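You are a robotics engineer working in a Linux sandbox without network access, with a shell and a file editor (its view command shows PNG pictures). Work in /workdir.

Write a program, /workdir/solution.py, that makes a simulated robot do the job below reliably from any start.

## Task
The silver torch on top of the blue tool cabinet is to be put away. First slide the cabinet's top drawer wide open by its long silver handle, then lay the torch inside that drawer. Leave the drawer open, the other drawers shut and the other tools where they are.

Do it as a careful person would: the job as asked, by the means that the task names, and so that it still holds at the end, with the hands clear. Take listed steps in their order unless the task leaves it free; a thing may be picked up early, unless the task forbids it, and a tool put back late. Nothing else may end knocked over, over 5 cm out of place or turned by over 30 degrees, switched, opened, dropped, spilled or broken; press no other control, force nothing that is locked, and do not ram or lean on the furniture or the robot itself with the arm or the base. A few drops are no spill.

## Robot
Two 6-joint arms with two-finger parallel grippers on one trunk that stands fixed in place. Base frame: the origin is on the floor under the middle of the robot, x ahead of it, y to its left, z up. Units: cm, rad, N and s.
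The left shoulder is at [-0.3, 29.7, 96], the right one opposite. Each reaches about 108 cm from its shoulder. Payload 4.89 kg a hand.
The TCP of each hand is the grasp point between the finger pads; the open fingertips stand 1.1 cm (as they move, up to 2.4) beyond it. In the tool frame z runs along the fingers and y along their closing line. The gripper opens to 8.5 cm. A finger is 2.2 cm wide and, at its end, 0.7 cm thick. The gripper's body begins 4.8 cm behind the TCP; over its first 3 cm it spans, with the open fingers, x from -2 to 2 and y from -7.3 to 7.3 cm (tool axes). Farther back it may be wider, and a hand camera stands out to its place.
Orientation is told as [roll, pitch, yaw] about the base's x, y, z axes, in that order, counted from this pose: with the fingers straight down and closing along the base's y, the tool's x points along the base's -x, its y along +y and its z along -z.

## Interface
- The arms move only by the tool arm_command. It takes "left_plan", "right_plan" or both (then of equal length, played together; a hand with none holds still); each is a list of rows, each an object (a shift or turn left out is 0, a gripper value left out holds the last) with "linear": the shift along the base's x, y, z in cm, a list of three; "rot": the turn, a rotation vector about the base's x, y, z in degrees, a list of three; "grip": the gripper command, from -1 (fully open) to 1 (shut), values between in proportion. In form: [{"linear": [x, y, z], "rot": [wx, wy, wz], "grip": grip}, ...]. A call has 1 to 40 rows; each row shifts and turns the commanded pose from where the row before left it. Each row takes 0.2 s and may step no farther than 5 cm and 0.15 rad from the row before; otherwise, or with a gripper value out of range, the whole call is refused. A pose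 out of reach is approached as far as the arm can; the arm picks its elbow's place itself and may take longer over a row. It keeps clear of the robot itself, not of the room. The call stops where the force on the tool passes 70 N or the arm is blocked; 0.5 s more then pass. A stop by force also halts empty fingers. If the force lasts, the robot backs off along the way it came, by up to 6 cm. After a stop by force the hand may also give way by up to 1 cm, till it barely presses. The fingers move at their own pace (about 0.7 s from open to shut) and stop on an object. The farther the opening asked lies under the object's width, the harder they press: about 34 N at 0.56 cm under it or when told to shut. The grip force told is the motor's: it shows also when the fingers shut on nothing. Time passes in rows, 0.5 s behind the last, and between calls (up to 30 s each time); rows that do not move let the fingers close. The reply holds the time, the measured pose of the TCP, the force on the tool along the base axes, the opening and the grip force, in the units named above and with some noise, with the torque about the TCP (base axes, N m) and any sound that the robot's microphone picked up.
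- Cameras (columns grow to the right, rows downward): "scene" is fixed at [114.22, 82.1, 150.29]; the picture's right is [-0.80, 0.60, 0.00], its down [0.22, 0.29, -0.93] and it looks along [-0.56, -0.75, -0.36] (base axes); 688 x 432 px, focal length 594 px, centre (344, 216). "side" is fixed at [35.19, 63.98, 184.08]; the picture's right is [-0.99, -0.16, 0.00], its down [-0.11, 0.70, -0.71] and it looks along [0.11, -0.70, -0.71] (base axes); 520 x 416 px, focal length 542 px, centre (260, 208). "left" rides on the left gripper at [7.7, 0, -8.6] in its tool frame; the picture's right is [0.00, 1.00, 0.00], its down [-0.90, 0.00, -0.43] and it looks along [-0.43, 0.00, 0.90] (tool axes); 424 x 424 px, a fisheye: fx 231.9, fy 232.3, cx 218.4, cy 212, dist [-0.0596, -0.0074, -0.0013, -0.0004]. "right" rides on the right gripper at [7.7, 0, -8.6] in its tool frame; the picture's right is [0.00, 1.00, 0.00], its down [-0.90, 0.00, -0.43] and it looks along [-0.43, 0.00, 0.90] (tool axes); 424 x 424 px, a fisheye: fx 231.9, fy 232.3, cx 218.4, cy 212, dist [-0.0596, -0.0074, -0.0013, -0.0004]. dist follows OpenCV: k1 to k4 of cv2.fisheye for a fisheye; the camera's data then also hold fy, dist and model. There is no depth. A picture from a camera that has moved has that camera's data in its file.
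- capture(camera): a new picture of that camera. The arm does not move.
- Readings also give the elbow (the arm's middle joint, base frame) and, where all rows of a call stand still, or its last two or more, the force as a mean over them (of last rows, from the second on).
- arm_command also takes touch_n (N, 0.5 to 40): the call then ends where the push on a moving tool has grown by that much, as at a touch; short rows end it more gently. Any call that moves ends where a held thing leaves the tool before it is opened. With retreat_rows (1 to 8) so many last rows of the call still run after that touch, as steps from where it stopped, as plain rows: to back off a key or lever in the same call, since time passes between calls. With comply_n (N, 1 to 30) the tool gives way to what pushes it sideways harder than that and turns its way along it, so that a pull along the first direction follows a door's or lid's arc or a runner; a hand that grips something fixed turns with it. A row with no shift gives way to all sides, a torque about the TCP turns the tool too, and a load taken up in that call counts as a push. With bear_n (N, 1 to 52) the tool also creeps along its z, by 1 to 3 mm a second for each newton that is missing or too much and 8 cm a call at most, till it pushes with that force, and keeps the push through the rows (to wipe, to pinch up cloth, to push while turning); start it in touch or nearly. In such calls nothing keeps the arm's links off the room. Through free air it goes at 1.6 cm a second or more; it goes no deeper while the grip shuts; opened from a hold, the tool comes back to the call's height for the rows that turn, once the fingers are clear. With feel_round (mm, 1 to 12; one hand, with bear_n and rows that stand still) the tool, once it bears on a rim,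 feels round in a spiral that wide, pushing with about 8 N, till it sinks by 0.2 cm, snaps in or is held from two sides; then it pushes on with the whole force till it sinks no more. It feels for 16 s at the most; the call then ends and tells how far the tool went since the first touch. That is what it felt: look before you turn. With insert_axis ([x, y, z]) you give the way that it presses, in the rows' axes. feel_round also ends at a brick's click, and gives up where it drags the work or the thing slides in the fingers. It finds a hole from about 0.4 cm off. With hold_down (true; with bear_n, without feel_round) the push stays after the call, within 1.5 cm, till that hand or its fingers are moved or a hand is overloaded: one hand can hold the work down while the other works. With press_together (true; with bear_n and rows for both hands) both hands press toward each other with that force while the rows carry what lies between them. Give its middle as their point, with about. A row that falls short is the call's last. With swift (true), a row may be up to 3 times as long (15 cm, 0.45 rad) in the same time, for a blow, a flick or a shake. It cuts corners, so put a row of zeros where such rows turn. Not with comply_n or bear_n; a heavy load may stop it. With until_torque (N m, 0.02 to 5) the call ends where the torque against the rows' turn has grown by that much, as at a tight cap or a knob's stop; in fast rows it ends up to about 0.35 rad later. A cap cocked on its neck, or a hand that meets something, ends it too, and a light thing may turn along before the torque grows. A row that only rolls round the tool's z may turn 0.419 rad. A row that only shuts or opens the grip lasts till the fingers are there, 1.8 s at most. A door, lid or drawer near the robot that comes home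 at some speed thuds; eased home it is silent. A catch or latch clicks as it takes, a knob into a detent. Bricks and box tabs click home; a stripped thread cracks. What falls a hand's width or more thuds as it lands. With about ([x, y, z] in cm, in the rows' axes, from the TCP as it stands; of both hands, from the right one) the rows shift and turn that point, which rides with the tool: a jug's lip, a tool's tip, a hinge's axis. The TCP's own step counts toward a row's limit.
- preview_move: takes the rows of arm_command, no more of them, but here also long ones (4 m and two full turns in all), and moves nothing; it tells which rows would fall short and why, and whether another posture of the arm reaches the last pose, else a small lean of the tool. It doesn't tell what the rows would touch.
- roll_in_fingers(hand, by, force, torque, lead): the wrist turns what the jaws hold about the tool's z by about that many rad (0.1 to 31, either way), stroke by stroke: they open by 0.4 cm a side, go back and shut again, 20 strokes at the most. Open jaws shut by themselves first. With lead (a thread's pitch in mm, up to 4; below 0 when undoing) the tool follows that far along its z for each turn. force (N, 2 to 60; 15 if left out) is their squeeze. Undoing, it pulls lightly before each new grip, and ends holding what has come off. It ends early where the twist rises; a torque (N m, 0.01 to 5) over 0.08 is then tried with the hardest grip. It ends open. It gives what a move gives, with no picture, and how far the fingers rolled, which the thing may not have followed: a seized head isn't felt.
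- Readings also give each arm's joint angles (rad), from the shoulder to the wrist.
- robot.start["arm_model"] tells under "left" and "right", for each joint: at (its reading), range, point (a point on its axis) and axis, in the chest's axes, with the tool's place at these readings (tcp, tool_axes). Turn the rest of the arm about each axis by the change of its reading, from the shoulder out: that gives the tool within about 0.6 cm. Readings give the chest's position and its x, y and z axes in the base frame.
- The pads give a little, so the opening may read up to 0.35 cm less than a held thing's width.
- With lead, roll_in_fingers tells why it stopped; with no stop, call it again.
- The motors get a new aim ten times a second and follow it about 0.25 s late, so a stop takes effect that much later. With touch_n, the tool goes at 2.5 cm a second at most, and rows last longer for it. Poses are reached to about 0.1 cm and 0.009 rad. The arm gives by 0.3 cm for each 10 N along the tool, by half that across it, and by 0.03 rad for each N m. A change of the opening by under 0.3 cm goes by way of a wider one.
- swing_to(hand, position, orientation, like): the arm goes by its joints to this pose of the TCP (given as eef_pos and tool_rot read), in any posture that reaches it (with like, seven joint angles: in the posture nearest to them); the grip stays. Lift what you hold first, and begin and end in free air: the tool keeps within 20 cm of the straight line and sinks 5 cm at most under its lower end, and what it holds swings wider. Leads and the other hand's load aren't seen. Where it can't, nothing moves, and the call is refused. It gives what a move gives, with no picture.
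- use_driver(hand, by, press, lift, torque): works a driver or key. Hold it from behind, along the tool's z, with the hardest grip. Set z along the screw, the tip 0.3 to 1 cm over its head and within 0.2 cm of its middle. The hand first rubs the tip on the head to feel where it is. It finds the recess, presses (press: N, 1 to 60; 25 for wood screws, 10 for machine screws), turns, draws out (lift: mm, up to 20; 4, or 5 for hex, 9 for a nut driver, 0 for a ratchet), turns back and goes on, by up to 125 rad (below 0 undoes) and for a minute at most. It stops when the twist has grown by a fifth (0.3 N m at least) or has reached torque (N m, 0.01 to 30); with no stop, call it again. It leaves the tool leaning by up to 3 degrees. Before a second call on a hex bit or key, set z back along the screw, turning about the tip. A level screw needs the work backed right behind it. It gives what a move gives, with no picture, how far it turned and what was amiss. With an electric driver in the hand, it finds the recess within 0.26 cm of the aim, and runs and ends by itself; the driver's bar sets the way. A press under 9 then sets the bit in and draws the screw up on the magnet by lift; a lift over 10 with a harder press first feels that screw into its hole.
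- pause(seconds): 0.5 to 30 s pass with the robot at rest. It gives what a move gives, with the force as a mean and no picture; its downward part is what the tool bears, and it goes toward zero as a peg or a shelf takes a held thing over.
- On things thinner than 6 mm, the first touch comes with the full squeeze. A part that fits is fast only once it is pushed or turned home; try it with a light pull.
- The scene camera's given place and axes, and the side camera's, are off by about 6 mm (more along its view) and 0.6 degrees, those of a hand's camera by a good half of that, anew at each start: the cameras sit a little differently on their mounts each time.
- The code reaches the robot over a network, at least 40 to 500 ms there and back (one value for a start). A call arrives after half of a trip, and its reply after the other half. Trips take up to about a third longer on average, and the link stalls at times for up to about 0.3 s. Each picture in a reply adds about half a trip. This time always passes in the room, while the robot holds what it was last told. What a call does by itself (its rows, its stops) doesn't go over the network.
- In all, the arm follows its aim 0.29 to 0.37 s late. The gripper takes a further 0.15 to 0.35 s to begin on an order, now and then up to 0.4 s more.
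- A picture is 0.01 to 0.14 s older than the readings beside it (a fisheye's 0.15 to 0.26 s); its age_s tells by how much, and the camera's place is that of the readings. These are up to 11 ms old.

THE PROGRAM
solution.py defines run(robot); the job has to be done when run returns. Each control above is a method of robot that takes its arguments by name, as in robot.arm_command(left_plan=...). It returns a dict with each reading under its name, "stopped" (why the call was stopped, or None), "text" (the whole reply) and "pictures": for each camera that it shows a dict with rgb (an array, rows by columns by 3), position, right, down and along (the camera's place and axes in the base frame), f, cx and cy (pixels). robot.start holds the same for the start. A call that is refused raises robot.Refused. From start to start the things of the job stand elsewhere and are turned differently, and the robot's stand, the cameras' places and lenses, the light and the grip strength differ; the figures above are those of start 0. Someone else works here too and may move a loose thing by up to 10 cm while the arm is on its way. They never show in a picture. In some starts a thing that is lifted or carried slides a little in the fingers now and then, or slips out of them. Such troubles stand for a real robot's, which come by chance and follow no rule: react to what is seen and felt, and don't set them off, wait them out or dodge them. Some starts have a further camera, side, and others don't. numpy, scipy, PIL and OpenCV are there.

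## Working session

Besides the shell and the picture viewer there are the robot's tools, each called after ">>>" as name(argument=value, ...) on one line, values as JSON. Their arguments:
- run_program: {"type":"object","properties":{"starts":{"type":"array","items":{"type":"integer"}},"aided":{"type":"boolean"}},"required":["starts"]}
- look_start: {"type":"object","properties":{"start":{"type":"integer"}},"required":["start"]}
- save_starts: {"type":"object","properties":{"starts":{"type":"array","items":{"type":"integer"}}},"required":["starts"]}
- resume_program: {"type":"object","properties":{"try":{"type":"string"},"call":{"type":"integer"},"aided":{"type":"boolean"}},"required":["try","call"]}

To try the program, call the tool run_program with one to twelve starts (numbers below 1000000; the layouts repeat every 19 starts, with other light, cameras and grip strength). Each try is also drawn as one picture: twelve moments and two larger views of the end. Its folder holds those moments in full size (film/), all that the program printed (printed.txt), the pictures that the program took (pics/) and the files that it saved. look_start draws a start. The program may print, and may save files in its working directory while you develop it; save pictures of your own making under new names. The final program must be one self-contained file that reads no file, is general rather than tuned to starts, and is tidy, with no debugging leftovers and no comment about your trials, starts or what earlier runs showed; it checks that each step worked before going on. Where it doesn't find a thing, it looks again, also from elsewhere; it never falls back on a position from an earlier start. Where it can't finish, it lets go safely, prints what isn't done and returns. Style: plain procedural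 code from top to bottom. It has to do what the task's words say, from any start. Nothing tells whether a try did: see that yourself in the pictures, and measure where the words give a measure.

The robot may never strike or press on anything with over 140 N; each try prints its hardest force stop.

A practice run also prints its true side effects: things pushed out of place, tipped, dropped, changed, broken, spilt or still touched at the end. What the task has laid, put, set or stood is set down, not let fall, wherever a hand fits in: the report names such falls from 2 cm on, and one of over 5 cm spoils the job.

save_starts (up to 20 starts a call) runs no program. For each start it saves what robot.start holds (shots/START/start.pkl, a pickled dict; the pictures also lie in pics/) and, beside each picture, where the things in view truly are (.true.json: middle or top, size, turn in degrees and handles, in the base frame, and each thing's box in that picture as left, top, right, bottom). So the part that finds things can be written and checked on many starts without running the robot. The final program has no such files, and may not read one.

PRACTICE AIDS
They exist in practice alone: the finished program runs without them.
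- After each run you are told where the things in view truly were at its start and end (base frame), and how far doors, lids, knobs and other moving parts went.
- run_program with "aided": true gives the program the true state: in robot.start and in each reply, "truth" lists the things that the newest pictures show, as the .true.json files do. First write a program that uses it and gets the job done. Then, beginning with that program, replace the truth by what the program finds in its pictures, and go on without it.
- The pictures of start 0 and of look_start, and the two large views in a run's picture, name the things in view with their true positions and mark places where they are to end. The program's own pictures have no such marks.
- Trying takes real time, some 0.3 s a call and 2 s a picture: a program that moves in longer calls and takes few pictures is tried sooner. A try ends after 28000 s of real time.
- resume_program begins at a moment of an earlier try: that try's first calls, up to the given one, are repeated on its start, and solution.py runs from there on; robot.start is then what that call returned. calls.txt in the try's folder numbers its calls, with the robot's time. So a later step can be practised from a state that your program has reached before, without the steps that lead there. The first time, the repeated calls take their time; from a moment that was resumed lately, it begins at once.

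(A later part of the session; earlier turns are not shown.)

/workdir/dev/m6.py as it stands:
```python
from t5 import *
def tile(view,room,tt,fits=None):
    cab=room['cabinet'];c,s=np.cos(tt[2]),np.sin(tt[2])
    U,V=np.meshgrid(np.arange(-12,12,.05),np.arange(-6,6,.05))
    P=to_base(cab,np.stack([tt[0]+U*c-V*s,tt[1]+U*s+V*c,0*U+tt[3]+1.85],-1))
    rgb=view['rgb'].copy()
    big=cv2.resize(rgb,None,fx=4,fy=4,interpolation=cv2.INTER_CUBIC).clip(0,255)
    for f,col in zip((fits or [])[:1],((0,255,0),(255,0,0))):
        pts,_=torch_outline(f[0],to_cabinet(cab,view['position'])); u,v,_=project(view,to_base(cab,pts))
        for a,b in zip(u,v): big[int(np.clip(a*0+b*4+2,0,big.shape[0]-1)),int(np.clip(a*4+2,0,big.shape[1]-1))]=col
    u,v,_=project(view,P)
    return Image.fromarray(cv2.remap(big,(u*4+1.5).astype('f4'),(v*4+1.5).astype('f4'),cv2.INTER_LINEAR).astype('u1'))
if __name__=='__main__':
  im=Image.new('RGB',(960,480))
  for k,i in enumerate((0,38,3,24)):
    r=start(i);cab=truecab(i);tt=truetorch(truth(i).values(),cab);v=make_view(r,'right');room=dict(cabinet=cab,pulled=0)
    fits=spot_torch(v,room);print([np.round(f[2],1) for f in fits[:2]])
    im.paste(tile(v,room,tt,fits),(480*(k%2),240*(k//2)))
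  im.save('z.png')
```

```bash
cd /workdir; cat dev/p_move.py dev/p_drawer.py
```

```text
# ---------------------------------------------------------------- planning moves


def find_path(hand, start, goal, room, other, margin, random):
    """Corners of a free path in joint space, from two random trees grown towards each other; or None."""
    ends = clearance(hand, [start, goal], room, other)

    def free(a, b):
        q = line(a, b, 0.03)
        needed = np.full(len(q), margin)
        for end, free_there in zip((start, goal), ends):
            needed = np.minimum(needed, free_there - 0.4 + 1.5 * margin * np.abs(q - end).max(1))
        return bool(np.all(clearance(hand, q, room, other) > needed))

    if free(start, goal):
        return [start, goal]
    low = np.maximum(np.minimum(start, goal) - 0.7, JOINT_LOW)
    high = np.minimum(np.maximum(start, goal) + 0.7, JOINT_HIGH)
    low[2] = max(low[2], 0.35)
    trees = [[[start]], [[goal]]]
    for turn in range(2000):
        mine, theirs = trees[turn % 2], trees[1 - turn % 2]
        aim = random.uniform(low, high)
        branch = min(mine, key=lambda b: np.linalg.norm(b[-1] - aim))
        step = aim - branch[-1]
        new = branch[-1] + step * min(1, random.uniform(0.1, 0.9) / np.linalg.norm(step))
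        if abs(new[4]) < 0.1 or not free(branch[-1], new):
            continue
        mine.append(branch + [new])
        facing = min(theirs, key=lambda b: np.linalg.norm(b[-1] - new))
        if free(new, facing[-1]):
            path = (mine[-1] + facing[::-1])[::1 if turn % 2 == 0 else -1]
            break
    else:
        return None
    for _ in range(2):
        path = [q for a, b in zip(path, path[1:]) for q in waypoints(a, b, 0.3)[:-1]] + [path[-1]]
        corners, at = [path[0]], 0
        while at < len(path) - 1:
            at = next((k for k in range(len(path) - 1, at + 1, -1) if free(path[at], path[k])), at + 1)
            corners.append(path[at])
        path = corners[::-1]
    return path


def waypoints(a, b, step):
    """Stops along a straight line in joint space, none of them where the wrist is stretched straight."""
    points = line(a, b, step)
    keep = np.abs(points[:, 4]) > 0.08
    keep[[0, -1]] = True
    return points[keep]


def pose_line(poses, step=4.0):
    """Tool places and axes along straight moves through the poses."""
    places, axes = [poses[0][0][None]], [poses[0][1][None]]
    for (a, a_axes), (b, b_axes) in zip(poses, poses[1:]):
        turn = Rotation.from_matrix(b_axes @ a_axes.T).as_rotvec()
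        share = line(0, 1, 1 / max(np.linalg.norm(b - a) / step, np.linalg.norm(turn) / 0.2, 0.5))[1:, None]
        places.append(a + share * (b - a))
        axes.append(Rotation.from_rotvec(share * turn).as_matrix() @ a_axes)
    return np.concatenate(places), np.concatenate(axes)


def awkwardness(q):
    """A penalty for a run of postures that is out of reach, jumps, or comes near a straight wrist or elbow."""
    if not np.all((q > JOINT_LOW) & (q < JOINT_HIGH)) or np.abs(np.diff(q, axis=0)).max(initial=0) > 0.6:
        return FAR
    return 10 * max(0, 0.45 - np.abs(np.sin(q[:, 4])).min()) + 10 * max(0, 0.55 - q[:, 2].min())


def rest_postures():
    """Postures with the hand raised and pointing down."""
    return np.array([[pan, lift, fore - lift, fore, np.pi / 2, pan] for pan in np.arange(-1.0, 1.25, 0.2)
                     for lift in (-0.7, -0.4, -0.1) for fore in (0.7, 1.0, 1.3)])


def resting_place(hand, now, room, busy, stay=True):
    """A posture for an idle arm, clear of the room and of the other arm's postures; and its free space."""
    options = np.vstack([now, rest_postures()]) if stay else rest_postures()
    free = clearance(hand, options, room)
    _, _, middles, radii = forward(hand, options)
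    for theirs in forward(other_of(hand), busy)[2]:
        free = np.minimum(free, gap_between(middles, radii, theirs[None], radii) - 1.5)
    best = np.argmax(np.minimum(free, 6) - 0.6 * np.abs(options - now) @ [1, 1, 1, 0.3, 0.3, 0.1])
    return options[best], free[best]


# ---------------------------------------------------------------- moving
# A job is a dict with the robot, its latest reading and the room as far as it is known.


def pose_of(job, hand):
    return tool_pose(job["reading"], hand)


def joints_of(job, hand):
    return joints(job["reading"], hand)


def look(job, camera):
    """A view from a camera, once the arms have come to rest."""
    job["reading"] = job["robot"].pause(seconds=0.5)
    return make_view(dict(job["reading"], pictures=job["robot"].capture(camera=camera)["pictures"]), camera)


def play(job, hand, rows, **options):
    """Run the rows, in several calls if they are many. Tells whether they were stopped."""
    for first in range(0, len(rows), 40):
        job["reading"] = job["robot"].arm_command(**{hand + "_plan": rows[first:first + 40]}, **options)
        if job["reading"]["stopped"]:
            return True
    return False


def move(job, hand, place, axes=None, step=2.0, **options):
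    """Move the tool in a straight line, by step (cm) a row. Tells whether it got there."""
    start, start_axes = pose_of(job, hand)
    shift = place - start
    turn = np.zeros(3) if axes is None else Rotation.from_matrix(axes @ start_axes.T).as_rotvec()
    count = int(np.ceil(max(1, np.linalg.norm(shift) / step, np.linalg.norm(turn) / 0.08)))
    row = {"linear": (shift / count).tolist(), "rot": np.degrees(turn / count).tolist()}
    stopped = play(job, hand, [row] * count, **options)
    return not stopped and np.linalg.norm(pose_of(job, hand)[0] - place) < 1.0


def set_fingers(job, hand, width):
    """Open or shut the fingers to a width (cm); returns the opening that they reach."""
    play(job, hand, [{"grip": float(np.clip(1 - 2 * width / FULL_OPENING, -1, 1))}])
    return job["reading"][hand + "_opening"]


def holding(job, hand):
    return job["reading"][hand + "_opening"] > 1 and job["reading"][hand + "_finger_force"] > 5


def release(job, hand, width, back):
    """Open the fingers to a width, and off what they hold, and draw the hand back along them."""
    set_fingers(job, hand, max(width, job["reading"][hand + "_opening"] + 1.2 * holding(job, hand)))
    place, axes = pose_of(job, hand)
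    move(job, hand, place - back * axes[:, 2], step=1.0)


def swing(job, hand, q):
    """Go to a nearby posture by the joints. Tells whether the arm got there."""
    tcp, axes, _, _ = forward(hand, q)
    turn = Rotation.from_matrix(axes[0] @ TOOL_DOWN).as_euler("xyz")
    try:
        job["reading"] = job["robot"].swing_to(hand=hand, position=tcp[0].tolist(), orientation=turn.tolist(),
                                               like=np.insert(q, 2, 0.0).tolist())
    except job["robot"].Refused as refusal:
        print("DBG refused", refusal)
        return False
    return not job["reading"]["stopped"] and np.abs(joints_of(job, hand) - q).max() < 0.15


def travel(job, hand, goal):
    """Take the empty hand through free air to a posture."""
    random = np.random.default_rng(0)
    for step, margin in ((0.8, 4.0), (0.4, 3.0), (0.2, 2.0)):
        start = joints_of(job, hand)
        if np.abs(start - goal).max() < 0.01:
            return
        path = find_path(hand, start, goal, job["room"], joints_of(job, other_of(hand)), margin, random)
        print("DBG travel", hand, None if path is None else np.round(path, 2).tolist())
        if path and all(swing(job, hand, q) for a, b in zip(path, path[1:]) for q in waypoints(a, b, step)[1:]):
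            return
    raise RuntimeError(f"the {hand} arm found no free way")


def make_way(job, hand, postures, room=None):
    """Take the other arm out of the way of this arm's postures, if it is in it."""
    idle = other_of(hand)
    busy = np.vstack([joints_of(job, hand), postures])
    travel(job, idle, resting_place(idle, joints_of(job, idle), room or job["room"], busy)[0])


def viewpoint(job, target, distance, avoid):
    """The hand and posture that best show a point from above, turned away from the views to avoid."""
    tilts = [(0.0, 0.0)] + list(product((0.2, 0.4, 0.6, 0.8), np.arange(8) * np.pi / 4))
    lean, towards, spin, scale = np.array([(*tilt, *rest) for tilt in tilts
                                           for rest in product(np.arange(12) * np.pi / 6, (1.0, 0.8))]).T
    leaning = Rotation.from_rotvec(np.stack([lean * np.cos(towards), lean * np.sin(towards), 0 * lean], 1))
    axes = (leaning * Rotation.from_euler("z", spin) * Rotation.from_euler("y", CAMERA_SIGHT)).as_matrix() @ TOOL_DOWN
    places = target + distance * scale[:, None] * leaning.apply(UP) - axes @ CAMERA_PLACE
    best = (-FAR / 2, None, None)
    for hand in HANDS:
        q = inverse(hand, places, axes, 1)
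        free = clearance(hand, q, job["room"])
        score = np.minimum(free, 6) - 6 * lean + 8 * scale - [awkwardness(posture[None]) for posture in q]
        score -= np.nan_to_num(np.abs(q - joints_of(job, hand))) @ [1, 1, 0.5, 0.5, 0.5, 0.5]
        for view in avoid:
            score -= 8 * np.maximum(0, axes[:, :, 1] @ view["right"])
        score[free < 2] = -np.inf
        if score.max() > best[0]:
            best = (score.max(), hand, q[score.argmax()])
    return best[1:]


def look_at(job, spot, distance, avoid=()):
    """Bring a hand's camera over a spot of the cabinet frame and take a view."""
    hand, q = viewpoint(job, to_base(job["room"]["cabinet"], spot), distance, avoid)
    if hand is None:
        raise RuntimeError("no hand can reach a place to look from")
    make_way(job, hand, q)
    travel(job, hand, q)
    if job["reading"][hand + "_opening"] < FULL_OPENING - 0.5:
        set_fingers(job, hand, FULL_OPENING)
    return look(job, hand)

# ---------------------------------------------------------------- the drawer

OFF_HANDLE, OVER_HANDLE, HANDLE_OPENING = 3.3, 12.0, 5.5


def find_cabinet(job):
    """Find the cabinet in all cameras, then place it exactly with a hand's camera from above."""
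    cameras = list(job["reading"]["pictures"])
    views = [make_view(job["reading"], camera) for camera in cameras]
    cabinet = locate_cabinet(views)
    for turn in (0.7, -1.4):
        if cabinet is None:
            for hand in HANDS:
                place, axes = pose_of(job, hand)
                move(job, hand, place + 5 * UP, Rotation.from_euler("z", turn).as_matrix() @ axes, touch_n=15)
            views += [look(job, camera) for camera in cameras]
            cabinet = locate_cabinet(views)
    if cabinet is None:
        raise RuntimeError("the cabinet was not found")
    job["room"] = {"cabinet": cabinet, "pulled": 0.0}
    print("DBG coarse", cabinet)
    close = []
    for _ in range(3):
        close.append(look_at(job, [-14, 0, MAT_Z], 42, avoid=close))
        pixels = [pixel_set(view, 60000) for view in close]
        cabinet = fit_cabinet(fit_cabinet(cabinet, pixels, 2, 60)[0], pixels, 0.5, 60)[0]
        job["room"]["cabinet"] = cabinet
        found, most = agreement(job["room"], pixels)
        print("DBG fine", cabinet, found, found / most)
        if len(close) > 1 and found > 0.3 * most:
            return
    raise RuntimeError("what was taken for the cabinet does not look like it from close by")


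def handle_pose(cabinet, grip, out, back=0.0, raised=0.0):
    """The level tool on the handle's lip when that stands out so far, or drawn back along the fingers, or raised."""
    fingers = np.array([-np.cos(grip["slant"]), np.sin(grip["slant"]), 0])
    place = np.array([out, grip["along"], HANDLE_Z + raised]) - back * fingers
    return to_base(cabinet, place), cabinet_axes(cabinet) @ tool_axes(fingers, grip["side"] * UP)


def plan_pull(job):
    """Choose hand, posture, spot on the handle and slant of the fingers for the roomiest whole pull."""
    cabinet, pulled = job["room"]["cabinet"], job["room"]["pulled"]
    wide = {"cabinet": cabinet, "pulled": DRAWER_TRAVEL}
    drawing = [(pulled, 9.0)] + [(out, 0.0) for out in line(pulled, DRAWER_TRAVEL, 5.0)]
    options = []
    for hand, wrist, side, slant, along in product(HANDS, (1, -1), (1, -1), np.radians(np.arange(-70, 71, 10)),
                                                   np.arange(-25.0, 26, 5)):
        grip = {"hand": hand, "wrist": wrist, "side": side, "slant": slant, "along": along}
        if abs(along + 4 * np.sin(slant)) > 24:     # the fingertips stay on the rail, away from the lock
            continue
        leaving = [(DRAWER_TRAVEL, OFF_HANDLE / np.cos(slant), raised) for raised in np.linspace(0, OVER_HANDLE, 3)]
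        poses = [handle_pose(cabinet, grip, *stage) for stage in drawing + leaving]
        q = inverse(hand, np.array([pose[0] for pose in poses]), poses[0][1], wrist)
        cost = awkwardness(q) + 1.2 * slant ** 2 + abs(along) / 50
        if cost < 6:
            free = min(clearance(hand, q[:2], job["room"], working=True).min(),
                       clearance(hand, q[-4:], wide, working=True).min(),
                       clearance(hand, q, {"cabinet": cabinet, "pulled": 0}, working=True).min())
            options.append((min(free, 3.5) - cost, free, cost, dict(grip, postures=q)))
    best = (-np.inf, None)
    for score, free, cost, grip in sorted(options, key=lambda option: -option[0])[:80]:
        if score > best[0] and free > 0:
            idle = other_of(grip["hand"])
            free = min(free, resting_place(idle, joints_of(job, idle), wide, grip["postures"])[1])
            if free > 0 and min(free, 3.5) - cost > best[0]:
                best = (min(free, 3.5) - cost, grip)
                print("DBG pull", round(free, 1), round(cost, 1), {k: v for k, v in grip.items() if k != "postures"})
    if best[1] is None:
        raise RuntimeError("no arm has room to pull the drawer")
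    return best[1]


def take_handle(job, grip):
    """Feel for the handle's lip with shut fingers, then pinch the rail. Returns how far the lip stands out."""
    hand, cabinet, out = grip["hand"], job["room"]["cabinet"], job["room"]["pulled"]
    slant = abs(grip["slant"])
    tip = 2.4 * np.cos(slant) + 1.1 * np.sin(slant)
    set_fingers(job, hand, 0)
    move(job, hand, *handle_pose(cabinet, grip, out + tip + 2.0))
    missed = move(job, hand, *handle_pose(cabinet, grip, out + tip - 2.0), step=0.25, touch_n=3)
    felt = to_cabinet(cabinet, pose_of(job, hand)[0])[0] - tip
    print("DBG felt", felt, missed)
    move(job, hand, *handle_pose(cabinet, grip, felt, 6.0))
    if missed or abs(felt - out) > 1.9:
        return None
    set_fingers(job, hand, HANDLE_OPENING)
    move(job, hand, *handle_pose(cabinet, grip, felt), step=0.5, touch_n=8)
    return felt if 1.7 < set_fingers(job, hand, 0) < 3.2 else None


def pull(job, hand, out):
    """Draw the held handle out, easing the drawer against its stop. Returns how far it then stands out."""
    outward = cabinet_axes(job["room"]["cabinet"])[:, 0]
    start = pose_of(job, hand)[0] - out * outward
    stages = [(out + 2, 0.25, {}), (DRAWER_TRAVEL / 2, 1.0, {}), (DRAWER_TRAVEL - 2.5, 1.0, {})]
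    stages += [(DRAWER_TRAVEL + 1, 0.25, {"touch_n": force}) for force in (8, 10, 14)]
    for aim, step, guard in stages:
        if out < min(aim, DRAWER_TRAVEL - 0.5):
            move(job, hand, pose_of(job, hand)[0] + (aim - out) * outward, step=step, comply_n=8, **guard)
            out = (pose_of(job, hand)[0] - start) @ outward
            print("DBG pulled", out, str(job["reading"]["stopped"])[:20], job["reading"][hand + "_ft_force"], job["reading"][hand + "_opening"], job["reading"][hand + "_finger_force"])
            if not holding(job, hand) or (out < aim - 1.5 and not guard):
                break
    return min(out, DRAWER_TRAVEL)


def leave_handle(job, grip):
    """Open the fingers, draw them off the rail, and raise the hand to a resting place."""
    hand, room = grip["hand"], job["room"]
    release(job, hand, HANDLE_OPENING, OFF_HANDLE / np.cos(grip["slant"]))
    move(job, hand, pose_of(job, hand)[0] + OVER_HANDLE * UP, step=0.5, touch_n=10)
    print("DBG left handle", str(job["reading"]["stopped"])[:60])
    travel(job, hand, resting_place(hand, joints_of(job, hand), room, joints_of(job, other_of(hand)), False)[0])


def drawer_is_wide(job):
    """Look from above how far the top drawer stands out. Tells whether it is wide open."""
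    room = job["room"]
    pixels = [pixel_set(look_at(job, [max(room["pulled"] - 17, 5), 5, DRAWER_TOP], 42), 20000)]
    seen = max(np.arange(0, DRAWER_TRAVEL + 2, 0.25), key=lambda out: agreement(dict(room, pulled=out), pixels)[0])
    print("DBG seen", seen, room["pulled"])
    if abs(seen - room["pulled"]) > 2:
        room["pulled"] = min(seen, DRAWER_TRAVEL)
    return room["pulled"] > DRAWER_TRAVEL - 2.5


def open_drawer(job):
    """Pull the top drawer by its handle until it is seen to be wide open."""
    room = job["room"]
    for _ in range(4):
        grip = plan_pull(job)
        hand = grip["hand"]
        make_way(job, hand, grip["postures"], dict(room, pulled=DRAWER_TRAVEL))
        travel(job, hand, grip["postures"][0])
        out = take_handle(job, grip)
        if out is not None:
            room["pulled"] = pull(job, hand, out)
        leave_handle(job, grip)
        if drawer_is_wide(job):
            return
        print("The drawer is not wide open yet.")
    raise RuntimeError(f"the drawer came out by only {room['pulled']:.0f} cm")
```

```bash
cd /workdir; cat dev/p_torch.py dev/p_run.py; cat dev/build.sh dev/x3.py dev/clean.py dev/m14.py
```

```text
# ---------------------------------------------------------------- putting the torch away

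HOVER, LIFT, TALLEST = 10.0, 5.5, 4.8
SEARCH_SPOTS = [(-26, 16, MAT_Z), (-26, -16, MAT_Z), (15, 14, DRAWER_FLOOR), (15, -14, DRAWER_FLOOR),
                (-26, 0, MAT_Z), (15, 0, DRAWER_FLOOR)]


def find_torch(job, likely=(), expected=None):
    """Look at the likely spots, then all over the cabinet's top and the drawer, until the torch shows."""
    for spot in [*likely, *SEARCH_SPOTS]:
        views = []
        for distance in (38, 30):
            with suppress(RuntimeError):    # a spot may be out of the arms' reach
                views.append(look_at(job, spot, distance, avoid=views))
                torch = spot_torch(views[-1], job["room"], expected)
                if torch is not None:
                    return torch
    raise RuntimeError("the torch is not to be seen on the cabinet or in the drawer")


def grip_pose(cabinet, torch, grip, back=0.0, raised=0.0):
    """The tool round the barrel of a torch, or drawn back along the fingers, or raised."""
    lean = Rotation.from_euler("yxz", [grip["tilt"], grip["roll"], torch[2] + grip["skew"]]).as_matrix()
    axes = lean @ tool_axes(-UP, [0, grip["side"], 0])
    place = torch_axis(torch, grip["station"]) - (grip["short"] + back) * axes[:, 2] + raised * UP
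    return to_base(cabinet, place), cabinet_axes(cabinet) @ axes


def grip_short(room, torch, grip):
    """How far short of the barrel's axis the TCP must stay for the shutting fingers to clear floor and rim."""
    half = line(BARREL, grip["width"] / 2, 0.3)
    tip = np.sqrt(5.7 ** 2 - (half - 0.6) ** 2) - 3.27      # the fingertips swing on an arc
    points = np.concatenate([np.stack([x + 0 * half, side * (half + out), tip - behind], 1)
                             for out, behind in ((0, 0), (0.7, 0), (1.3, 1.5), (3, 4))
                             for x, side in product((-1.1, 1.1), (1, -1))])
    place, axes = grip_pose(np.zeros(3), torch, dict(grip, short=1.0))
    x, y, z = (place + points @ axes.T).T
    back, front, side = floor_bounds(room, torch[3])
    inside = (x > back + 0.3) & (x < front - 0.3) & (np.abs(y) < side - 0.3)
    return 1.0 + (np.where(inside, torch[3], RIM_Z) + 0.3 - z).max() / -axes[2, 2]


def carry_poses(cabinet, torch, grip):
    """The tool with the torch just lifted, over its place in the drawer, set down there, and drawn back."""
    goal = grip["goal"]
    return [grip_pose(cabinet, torch, grip, raised=LIFT),
            grip_pose(cabinet, goal, grip, raised=torch[3] + LIFT - goal[3]),
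            grip_pose(cabinet, goal, grip), grip_pose(cabinet, goal, grip, back=HOVER + 8)]


def strain(job, hand, poses):
    """A cost for how cramped the arm is along the poses, and its postures there."""
    q = inverse(hand, *pose_line(poses), 1)
    cost = awkwardness(q)
    if cost < FAR:
        free = clearance(hand, q, job["room"], working=True).min()
        cost += 3 - min(free, 3) if free > 0.3 else FAR
    return cost, q


def plan_grips(job, torch, failed):
    """The ways to take hold of the torch with their costs, the best first. Grips that failed cost more.

    The fingers may tilt along the torch, roll round it, or come down askew and turn it as they shut.
    """
    room, options = job["room"], []
    for tilt, roll, skew in product(np.radians(np.arange(-45, 46, 15)), np.radians(np.arange(-21, 22, 7)),
                                    np.radians([0, 25, -25])):
        fingerings = []
        for station, width in product((-2.6, -4.2), (8,) if skew else (6, 5, 4.2)):
            grip = {"tilt": tilt, "roll": roll, "skew": skew, "side": 1, "station": station, "width": width}
            grip["short"] = grip_short(room, torch, grip)
            cost = 4 * grip["short"] + max(6 - width, 0) - station + 3 * failed.count((station, width))
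            if grip["short"] < 2.0:
                fingerings.append((cost + abs(tilt) + 3 * abs(roll) + 10 * abs(skew), grip))
        if not fingerings:
            continue
        cost, grip = min(fingerings, key=lambda fingering: fingering[0])
        for hand, side in product(HANDS, (1, -1)):
            grip = dict(grip, hand=hand, side=side)
            hover, (place, axes) = (grip_pose(room["cabinet"], torch, grip, back) for back in (HOVER, 0))
            if (place[2] + HAND_BALLS[:, :3] @ axes[2] - HAND_BALLS[:, 3]).min() > torch[3] + TALLEST:
                cramp, q = strain(job, hand, [hover, (place, axes)])
                if cramp < FAR and clearance(hand, q[0], room)[0] > 0.3:
                    options.append((cost + cramp, dict(grip, postures=q)))
    return sorted(options, key=lambda option: option[0])


def plan_transfer(job, torch, failed):
    """Choose the grip and the place in the drawer that make the roomiest whole move."""
    room = job["room"]
    middle = FRONT + (room["pulled"] - PANEL) / 2
    goals = sorted((abs(x) / 4 + abs(y) / 15 + abs(turn) / 2, middle + x, y, torch[2] + turn, DRAWER_FLOOR)
                   for x, y, turn in product((0, 4, -3), (0, 8, -8, 15, -15), np.radians(np.arange(-120, 121, 30))))
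    best = (FAR, None)
    for grip_cost, grip in plan_grips(job, torch, failed)[:40]:
        hand, idle = grip["hand"], other_of(grip["hand"])
        for goal_cost, *goal in goals:
            if grip_cost + goal_cost > best[0] - 0.2:
                break
            plan = dict(grip, goal=np.array(goal))
            poses = [grip_pose(room["cabinet"], torch, plan)] + carry_poses(room["cabinet"], torch, plan)
            cramp, q = strain(job, hand, poses)
            if grip_cost + goal_cost + cramp < best[0]:
                plan["postures"] = np.vstack([grip["postures"], q])
                if resting_place(idle, joints_of(job, idle), room, plan["postures"])[1] > 1:
                    best = (grip_cost + goal_cost + cramp, plan)
    if best[1] is None:
        raise RuntimeError("no arm has room to take the torch from where it lies")
    print("DBG plan", round(best[0], 1), {k: v if k == "hand" else np.round(v, 2).tolist() for k, v in best[1].items() if k != "postures"})
    return best[1]


def hover_over(job, torch, plan):
    """Bring the open hand over the torch and look again. Returns where the torch now lies, or None."""
    hand = plan["hand"]
    make_way(job, hand, plan["postures"])
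    travel(job, hand, plan["postures"][0])
    set_fingers(job, hand, FULL_OPENING)
    return spot_torch(look(job, hand), job["room"], torch)


def take_torch(job, torch, plan):
    """Come down round the barrel and shut the fingers. Tells whether they hold it; if not, they draw back."""
    hand, cabinet = plan["hand"], job["room"]["cabinet"]
    place, axes = grip_pose(cabinet, torch, plan)
    set_fingers(job, hand, plan["width"])
    move(job, hand, *grip_pose(cabinet, torch, plan, HOVER - 2), step=1.0)
    move(job, hand, place, axes, step=0.5, touch_n=5)
    print("DBG down", np.round(pose_of(job, hand)[0] - place, 2), job["reading"]["stopped"], job["reading"][hand + "_ft_force"])
    if np.linalg.norm(pose_of(job, hand)[0] - place) < 0.6:
        opening = set_fingers(job, hand, 0)
        print("DBG shut", job["reading"][hand + "_opening"], job["reading"][hand + "_finger_force"], job["reading"][hand + "_ft_force"])
        if abs(opening - 2 * BARREL) < 0.7:
            return True
    release(job, hand, plan["width"], HOVER)
    return False


def set_down(job, hand, pose):
    """Lower the held torch to where the pose has it lie, till the surface bears it. Tells whether it does."""
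    place, axes = pose
    for above, step, force in ((1.5, 0.5, 8), (-1.0, 0.2, 8), (-1.0, 0.2, 14)):
        if holding(job, hand) and pose_of(job, hand)[0][2] > place[2] + 0.6:
            move(job, hand, place + above * UP, axes, step=step, touch_n=force)
    print("DBG set", np.round(pose_of(job, hand)[0] - place, 2), job["reading"]["stopped"], job["reading"][hand + "_ft_force"], job["reading"][hand + "_opening"])
    return holding(job, hand) and pose_of(job, hand)[0][2] < place[2] + 1.9


def carry_torch(job, torch, plan):
    """Lift the held torch, carry it over the drawer and lay it in. Tells whether it was laid there."""
    hand, cabinet = plan["hand"], job["room"]["cabinet"]
    lifted, over, down, _ = carry_poses(cabinet, torch, plan)
    arrived = move(job, hand, *lifted, step=1.0) and holding(job, hand) and move(job, hand, *over)
    print("DBG carried", arrived, job["reading"]["stopped"], job["reading"][hand + "_opening"], job["reading"][hand + "_ft_force"])
    if not arrived and holding(job, hand):
        move(job, hand, *lifted)
        down = grip_pose(cabinet, torch, plan)
    laid = set_down(job, hand, down)
    if not (arrived and laid):
        print("The torch was held up on its way." if holding(job, hand) else "The torch slipped out of the fingers.")
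    release(job, hand, plan["width"], HOVER)
    return arrived and laid


def put_torch_away(job):
    """Take the torch from wherever it lies, until it has been laid in the drawer and is seen there."""
    room, failed = job["room"], []
    torch = find_torch(job)
    for _ in range(15):
        plan = plan_transfer(job, torch, failed)
        hand, laid = plan["hand"], False
        seen = hover_over(job, torch, plan)
        if seen is not None and torch_shift(seen, torch) > 2.5:
            torch = seen
            continue
        if seen is not None and take_torch(job, seen, plan):
            laid = carry_torch(job, seen, plan)
        else:
            print("The hand did not get the torch where it lay.")
            failed.append((plan["station"], plan["width"]))
        x, y, _ = to_cabinet(room["cabinet"], pose_of(job, hand)[0])
        torch = find_torch(job, [(x, y, MAT_Z if x < FRONT else DRAWER_FLOOR)], plan["goal"] if laid else None)
        if laid and torch[3] == DRAWER_FLOOR:
            return
    raise RuntimeError("the torch could not be laid in the drawer")


# ---------------------------------------------------------------- the job


def let_go(job):
    """Free both hands; a torch that is held is first lowered till something bears it."""
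    for hand in HANDS:
        place, axes = pose_of(job, hand)
        if holding(job, hand):
            if axes[2, 2] < -0.5:
                move(job, hand, place - 20 * UP, step=0.5, touch_n=8)
            release(job, hand, HANDLE_OPENING, 5.0)


def run(robot):
    job = {"robot": robot, "reading": robot.start}
    undone = "the drawer is not wide open and the torch is not put away"
    try:
        find_cabinet(job)
        open_drawer(job)
        undone = "the torch is not laid in the drawer"
        put_torch_away(job)
        undone = "the torch is laid in the drawer, but the drawer may not be wide open"
        if not drawer_is_wide(job):
            open_drawer(job)
        print("Done: the torch lies in the open top drawer.")
    except (RuntimeError, robot.Refused) as trouble:
        print(f"Not done: {undone} ({trouble}).")
        with suppress(robot.Refused):
            let_go(job)
cd /workdir/dev; cat p_head.py p_arm.py p_room.py p_see.py p_spot.py p_move.py p_drawer.py p_torch.py p_run.py $1 > ../solution.py

import pickle
_n=[0]; _log=open('dbg.txt','w'); _print=print
def print(*a):
    _print(*a,file=_log,flush=True)
    if not str(a[0]).startswith('DBG'): _print(*a)
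def look(job,camera):
    job["reading"] = job["robot"].pause(seconds=0.5)
    r=job["robot"].capture(camera=camera); _n[0]+=1
    r=dict(job['reading'],pictures=r['pictures'],truth=r.get('truth'))
    pickle.dump((camera,r,job.get('room'),job['robot'].start.get('truth')),open(f'view{_n[0]:02d}.pkl','wb'))
    t=[t for t in r['truth'] or [] if t['name']=='torch']
    print('DBG view',_n[0],camera,'t',r['time_s'],[(np.round(to_cabinet(job['room']['cabinet'],x['centre']),2).tolist(),round(float(wrap(np.radians(x['yaw'])-job['room']['cabinet'][2])%(2*np.pi)),2)) for x in t if 'room' in job])
    return make_view(r,camera)
_play=play
def play(job,hand,rows,**o):
    s=_play(job,hand,rows,**o);r=job['reading']
    extra=[l for l in r['text'].split('\n') if l and not l.startswith(('time_s','left_','right_','chest'))]
    if extra: print('DBG   note',r['time_s'],hand,r[hand+'_opening'],' | '.join(extra)[:200]) if "joints allow" not in extra[0] or len(extra)>1 else None
    return s
# build the clean solution: parts without the DBG prints
import re
src=''.join(open(f'/workdir/dev/p_{n}.py').read() for n in 'head arm room see spot move drawer torch run'.split())
src='\n'.join(l for l in src.split('\n') if 'print("DBG' not in l)
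src=src.replace('Refused as refusal:','Refused:')
src=re.sub(r'\n+(# -{20,})',r'\n\n\n\1',src)
open('/workdir/solution.py','w').write(src)
from PIL import Image, ImageDraw
import glob,sys
d=sys.argv[1];a,b=int(sys.argv[2]),int(sys.argv[3]);N=int(sys.argv[4]) if len(sys.argv)>4 else 424
fs=[f for f in sorted(glob.glob(f'/workdir/runs/{d}/pics/*.png')) if '/000_' not in f][a:b]
C=1700//N
im=Image.new('RGB',(N*C,N*((len(fs)+C-1)//C)))
for k,f in enumerate(fs):
    t=Image.open(f).resize((N,N),Image.LANCZOS);ImageDraw.Draw(t).text((2,2),f.split('/')[-1],fill='yellow');im.paste(t,(N*(k%C),N*(k//C)))
im.save('/workdir/dev/z.png')
```

```bash
cd /workdir; ls runs/015_start205/pics | head -100 | tr '\n' ' '; python3 dev/m14.py 015_start205 3 15
```

```text
000_left.json 000_left.png 000_right.json 000_right.png 000_scene.json 000_scene.png 000_side.json 000_side.png 009_right.json 009_right.png 017_right.json 017_right.png 061_right.json 061_right.png 069_right.json 069_right.png 077_right.json 077_right.png 096_right.json 096_right.png 102_right.json 102_right.png 108_right.json 108_right.png 115_right.json 115_right.png 122_right.json 122_right.png 132_right.json 132_right.png 145_left.json 145_left.png 152_left.json 152_left.png 159_right.json 159_right.png 169_left.json 169_left.png 178_right.json 178_right.png 188_left.json 188_left.png 196_right.json 196_right.png 208_right.json 208_right.png 214_right.json 214_right.png 219_right.json 219_right.png 225_right.json 225_right.png 231_right.json 231_right.png 238_right.json 238_right.png 248_right.json 248_right.png 258_left.json 258_left.png 265_left.json 265_left.png 273_right.json 273_right.png 285_right.json 285_right.png 290_right.json 290_right.png 295_right.json 295_right.png 301_right.json 301_right.png 307_right.json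 307_right.png 313_right.json 313_right.png 323_right.json 323_right.png 334_left.json 334_left.png 340_left.json 340_left.png 347_right.json 347_right.png 359_right.json 359_right.png 364_right.json 364_right.png 370_right.json 370_right.png 375_right.json 375_right.png 381_right.json 381_right.png 387_right.json 387_right.png 397_right.json 397_right.png 408_left.json 408_left.png 
```

View /workdir/dev/z.png

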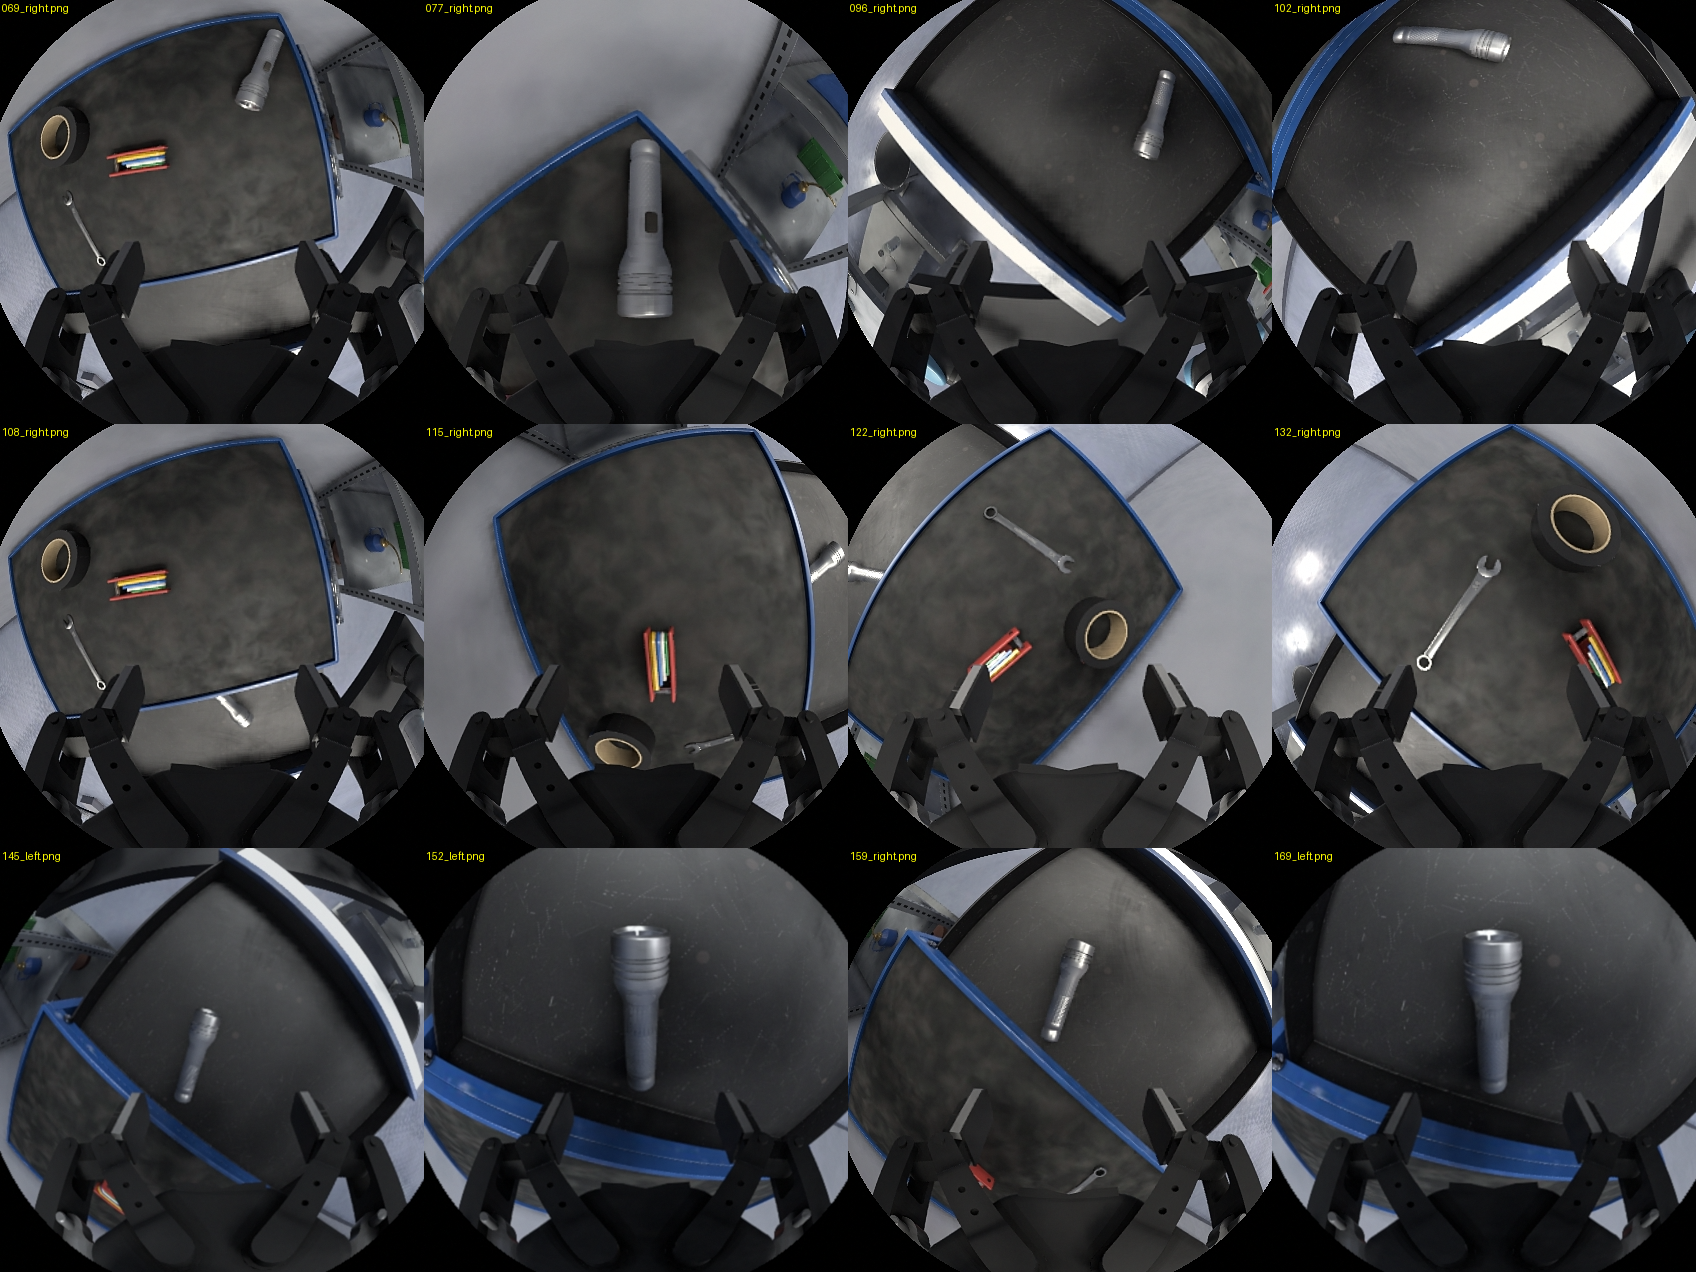

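```bash
cd /workdir; cat runs/015_start205/pics/152_left.json; echo; sed -n 1,12p runs/015_start205/calls.txt | cut -c1-300; ls runs/015_start205; cat dev/lib.py | head -60; cat dev/t8.py; cat dev/m13.py
```

```text
{"position": [47.89, -3.38, 103.93], "right": [0.3192, 0.9477, 0.0016], "down": [0.7183, -0.2429, 0.6519], "along": [0.6182, -0.2069, -0.7583], "f": 231.9, "cx": 218.4, "cy": 212.0, "fy": 232.3, "dist": [-0.0596, -0.0074, -0.0013, -0.0004], "model": "fisheye", "age_s": 0.168}
1 7.8 s swing_to
2 9.4 s swing_to
3 11.0 s swing_to
4 12.6 s swing_to
5 14.2 s swing_to
6 15.3 s pause
7 15.4 s capture
8 19.3 s swing_to
9 20.8 s swing_to
10 22.2 s swing_to
11 23.7 s swing_to
12 24.8 s pause
calls.txt
film
film.png
pics
printed.txt
solution.py
import pickle,json,glob,numpy as np,cv2
from PIL import Image, ImageDraw
def start(i): return pickle.load(open(f'/workdir/shots/{i}/start.pkl','rb'))
def truth(i):
    th={}
    for f in glob.glob(f'/workdir/shots/{i}/pics/*.true.json'):
        for t in json.load(open(f))['things']: th[t['name']]=t
    return th
def cabframe(i):
    d=truth(i)['top tool cabinet drawer']; a=np.array(d['axis'],float); a/=np.linalg.norm(a)
    R=np.stack([a,np.cross([0,0,1],a),[0,0,1]],1); o=np.array(d['handles'][0]); o[2]=0
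    return R,o
def project(p,P):
    d=np.asarray(P,float)-p['position']; x=d@p['right']; y=d@p['down']; z=d@p['along']
    if p.get('model')=='fisheye':
        r=np.hypot(x,y)+1e-9; t=np.arctan2(r,z); k=p['dist']; td=t*(1+k[0]*t**2+k[1]*t**4+k[2]*t**6+k[3]*t**8)
        return np.stack([p['cx']+p['f']*td*x/r,p['cy']+p['fy']*td*y/r],-1),t<1.1
    return np.stack([p['cx']+p['f']*x/z,p['cy']+p['f']*y/z],-1),z>1
def warp(p,P):
    uv,ok=project(p,P); h,w=p['rgb'].shape[:2]
    ok=ok&(uv[...,0]>0)&(uv[...,0]<w-1)&(uv[...,1]>0)&(uv[...,1]<h-1)
    return cv2.remap(p['rgb'],uv[...,0].astype('f4')-0.5,uv[...,1].astype('f4')-0.5,cv2.INTER_LINEAR),ok
def grid(im,u0,v0,su,sv,step=5):
    im=Image.fromarray(im.astype('u1')); d=ImageDraw.Draw(im); W,H=im.size
    for u in range(-300,300,step):
        x=(u-u0)/su
        if 0<=x<W: d.line([(x,0),(x,8)],fill='yellow'); d.text((x+1,8),str(u),fill='yellow')
    for v in range(-300,300,step):
        y=(v-v0)/sv
        if 0<=y<H: d.line([(0,y),(8,y)],fill='yellow'); d.text((9,y-5),str(v),fill='yellow')
    return im
import os,time
ALL=sorted(int(d) for d in os.listdir('/workdir/shots'))
def truecab(i):
    R,o=cabframe(i); return np.array([o[0],o[1],np.arctan2(R[1,0],R[0,0])])
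def parts(*names): return '\n'.join(open(f'/workdir/dev/p_{n}.py').read() for n in names)
# list all fits as true / flipped / false with misfit and quality
from t6 import *
import t6
data=load(['../runs/0[01][078]_*/view*.pkl'])
T=[];F=[]
for tag,v,room,tt,vis,d in data:
    fits=allfits(v,room)
    for f in fits:
        back,front,half=floor_bounds(room,f[0][3]);x,y,_=torch_axis(f[0],[-TORCH_HALF,TORCH_HALF]).T
        inside=min((x-back).min(),(front-x).min(),(half-abs(y)).min())
        if tt is None or np.linalg.norm(torch_axis(f[0],0)-torch_axis(tt,0))>7:
            if f[2]>0.45: F.append((round(f[2],2),round(f[1],2),round(inside,1),tag,np.round(f[0],1).tolist()))
    if tt is not None:
        good=[f for f in fits if torch_shift(f[0],tt)<3];flip=[f for f in fits if np.hypot(*(f[0]-tt)[:2])<=5 and torch_shift(f[0],tt)>=3]
        g=good[0] if good else (0,0,0)
        T.append((round(g[2],2),round(g[1],2),round((flip[0][1] if flip else 0)-g[1],2),round(float(vis),2),round(d),tt[3],round(torch_shift(g[0],tt),1) if good else 9,tag))
print('false');[print(*f) for f in sorted(F)[::-1][:25]]
print('true',len(T));[print(*t) for t in sorted(T) if t[0]<0.9 or t[1]>-0.82 or t[2]<0.06 or t[6]>1.0]
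from t6 import *
from m6 import tile
fs=sys.argv[1:]
im=Image.new('RGB',(1440,240*len(fs)))
for k,f in enumerate(fs):
    c,r,room,st=pickle.load(open('../runs/'+f+'.pkl','rb'));v=make_view(r,c);tt=truetorch(r['truth'],room['cabinet'])
    fits=allfits(v,room)
    t=tile(v,room,tt,fits);ImageDraw.Draw(t).text((2,2),f,fill='red');im.paste(t,(0,240*k))
    S=standout(v,tt[3]);S=(S-np.percentile(S,5))*90
    im.paste(tile(dict(v,rgb=np.dstack([S]*3).astype('f4')),room,tt,fits),(480,240*k))
    im.paste(Image.fromarray(r['pictures'][c]['rgb']).resize((240,240)),(960,240*k))
    im.paste(Image.fromarray((v['rgb']*v['usable'][...,None]).astype('u1')).resize((240,240)),(1200,240*k))
im.save('z.png')
```

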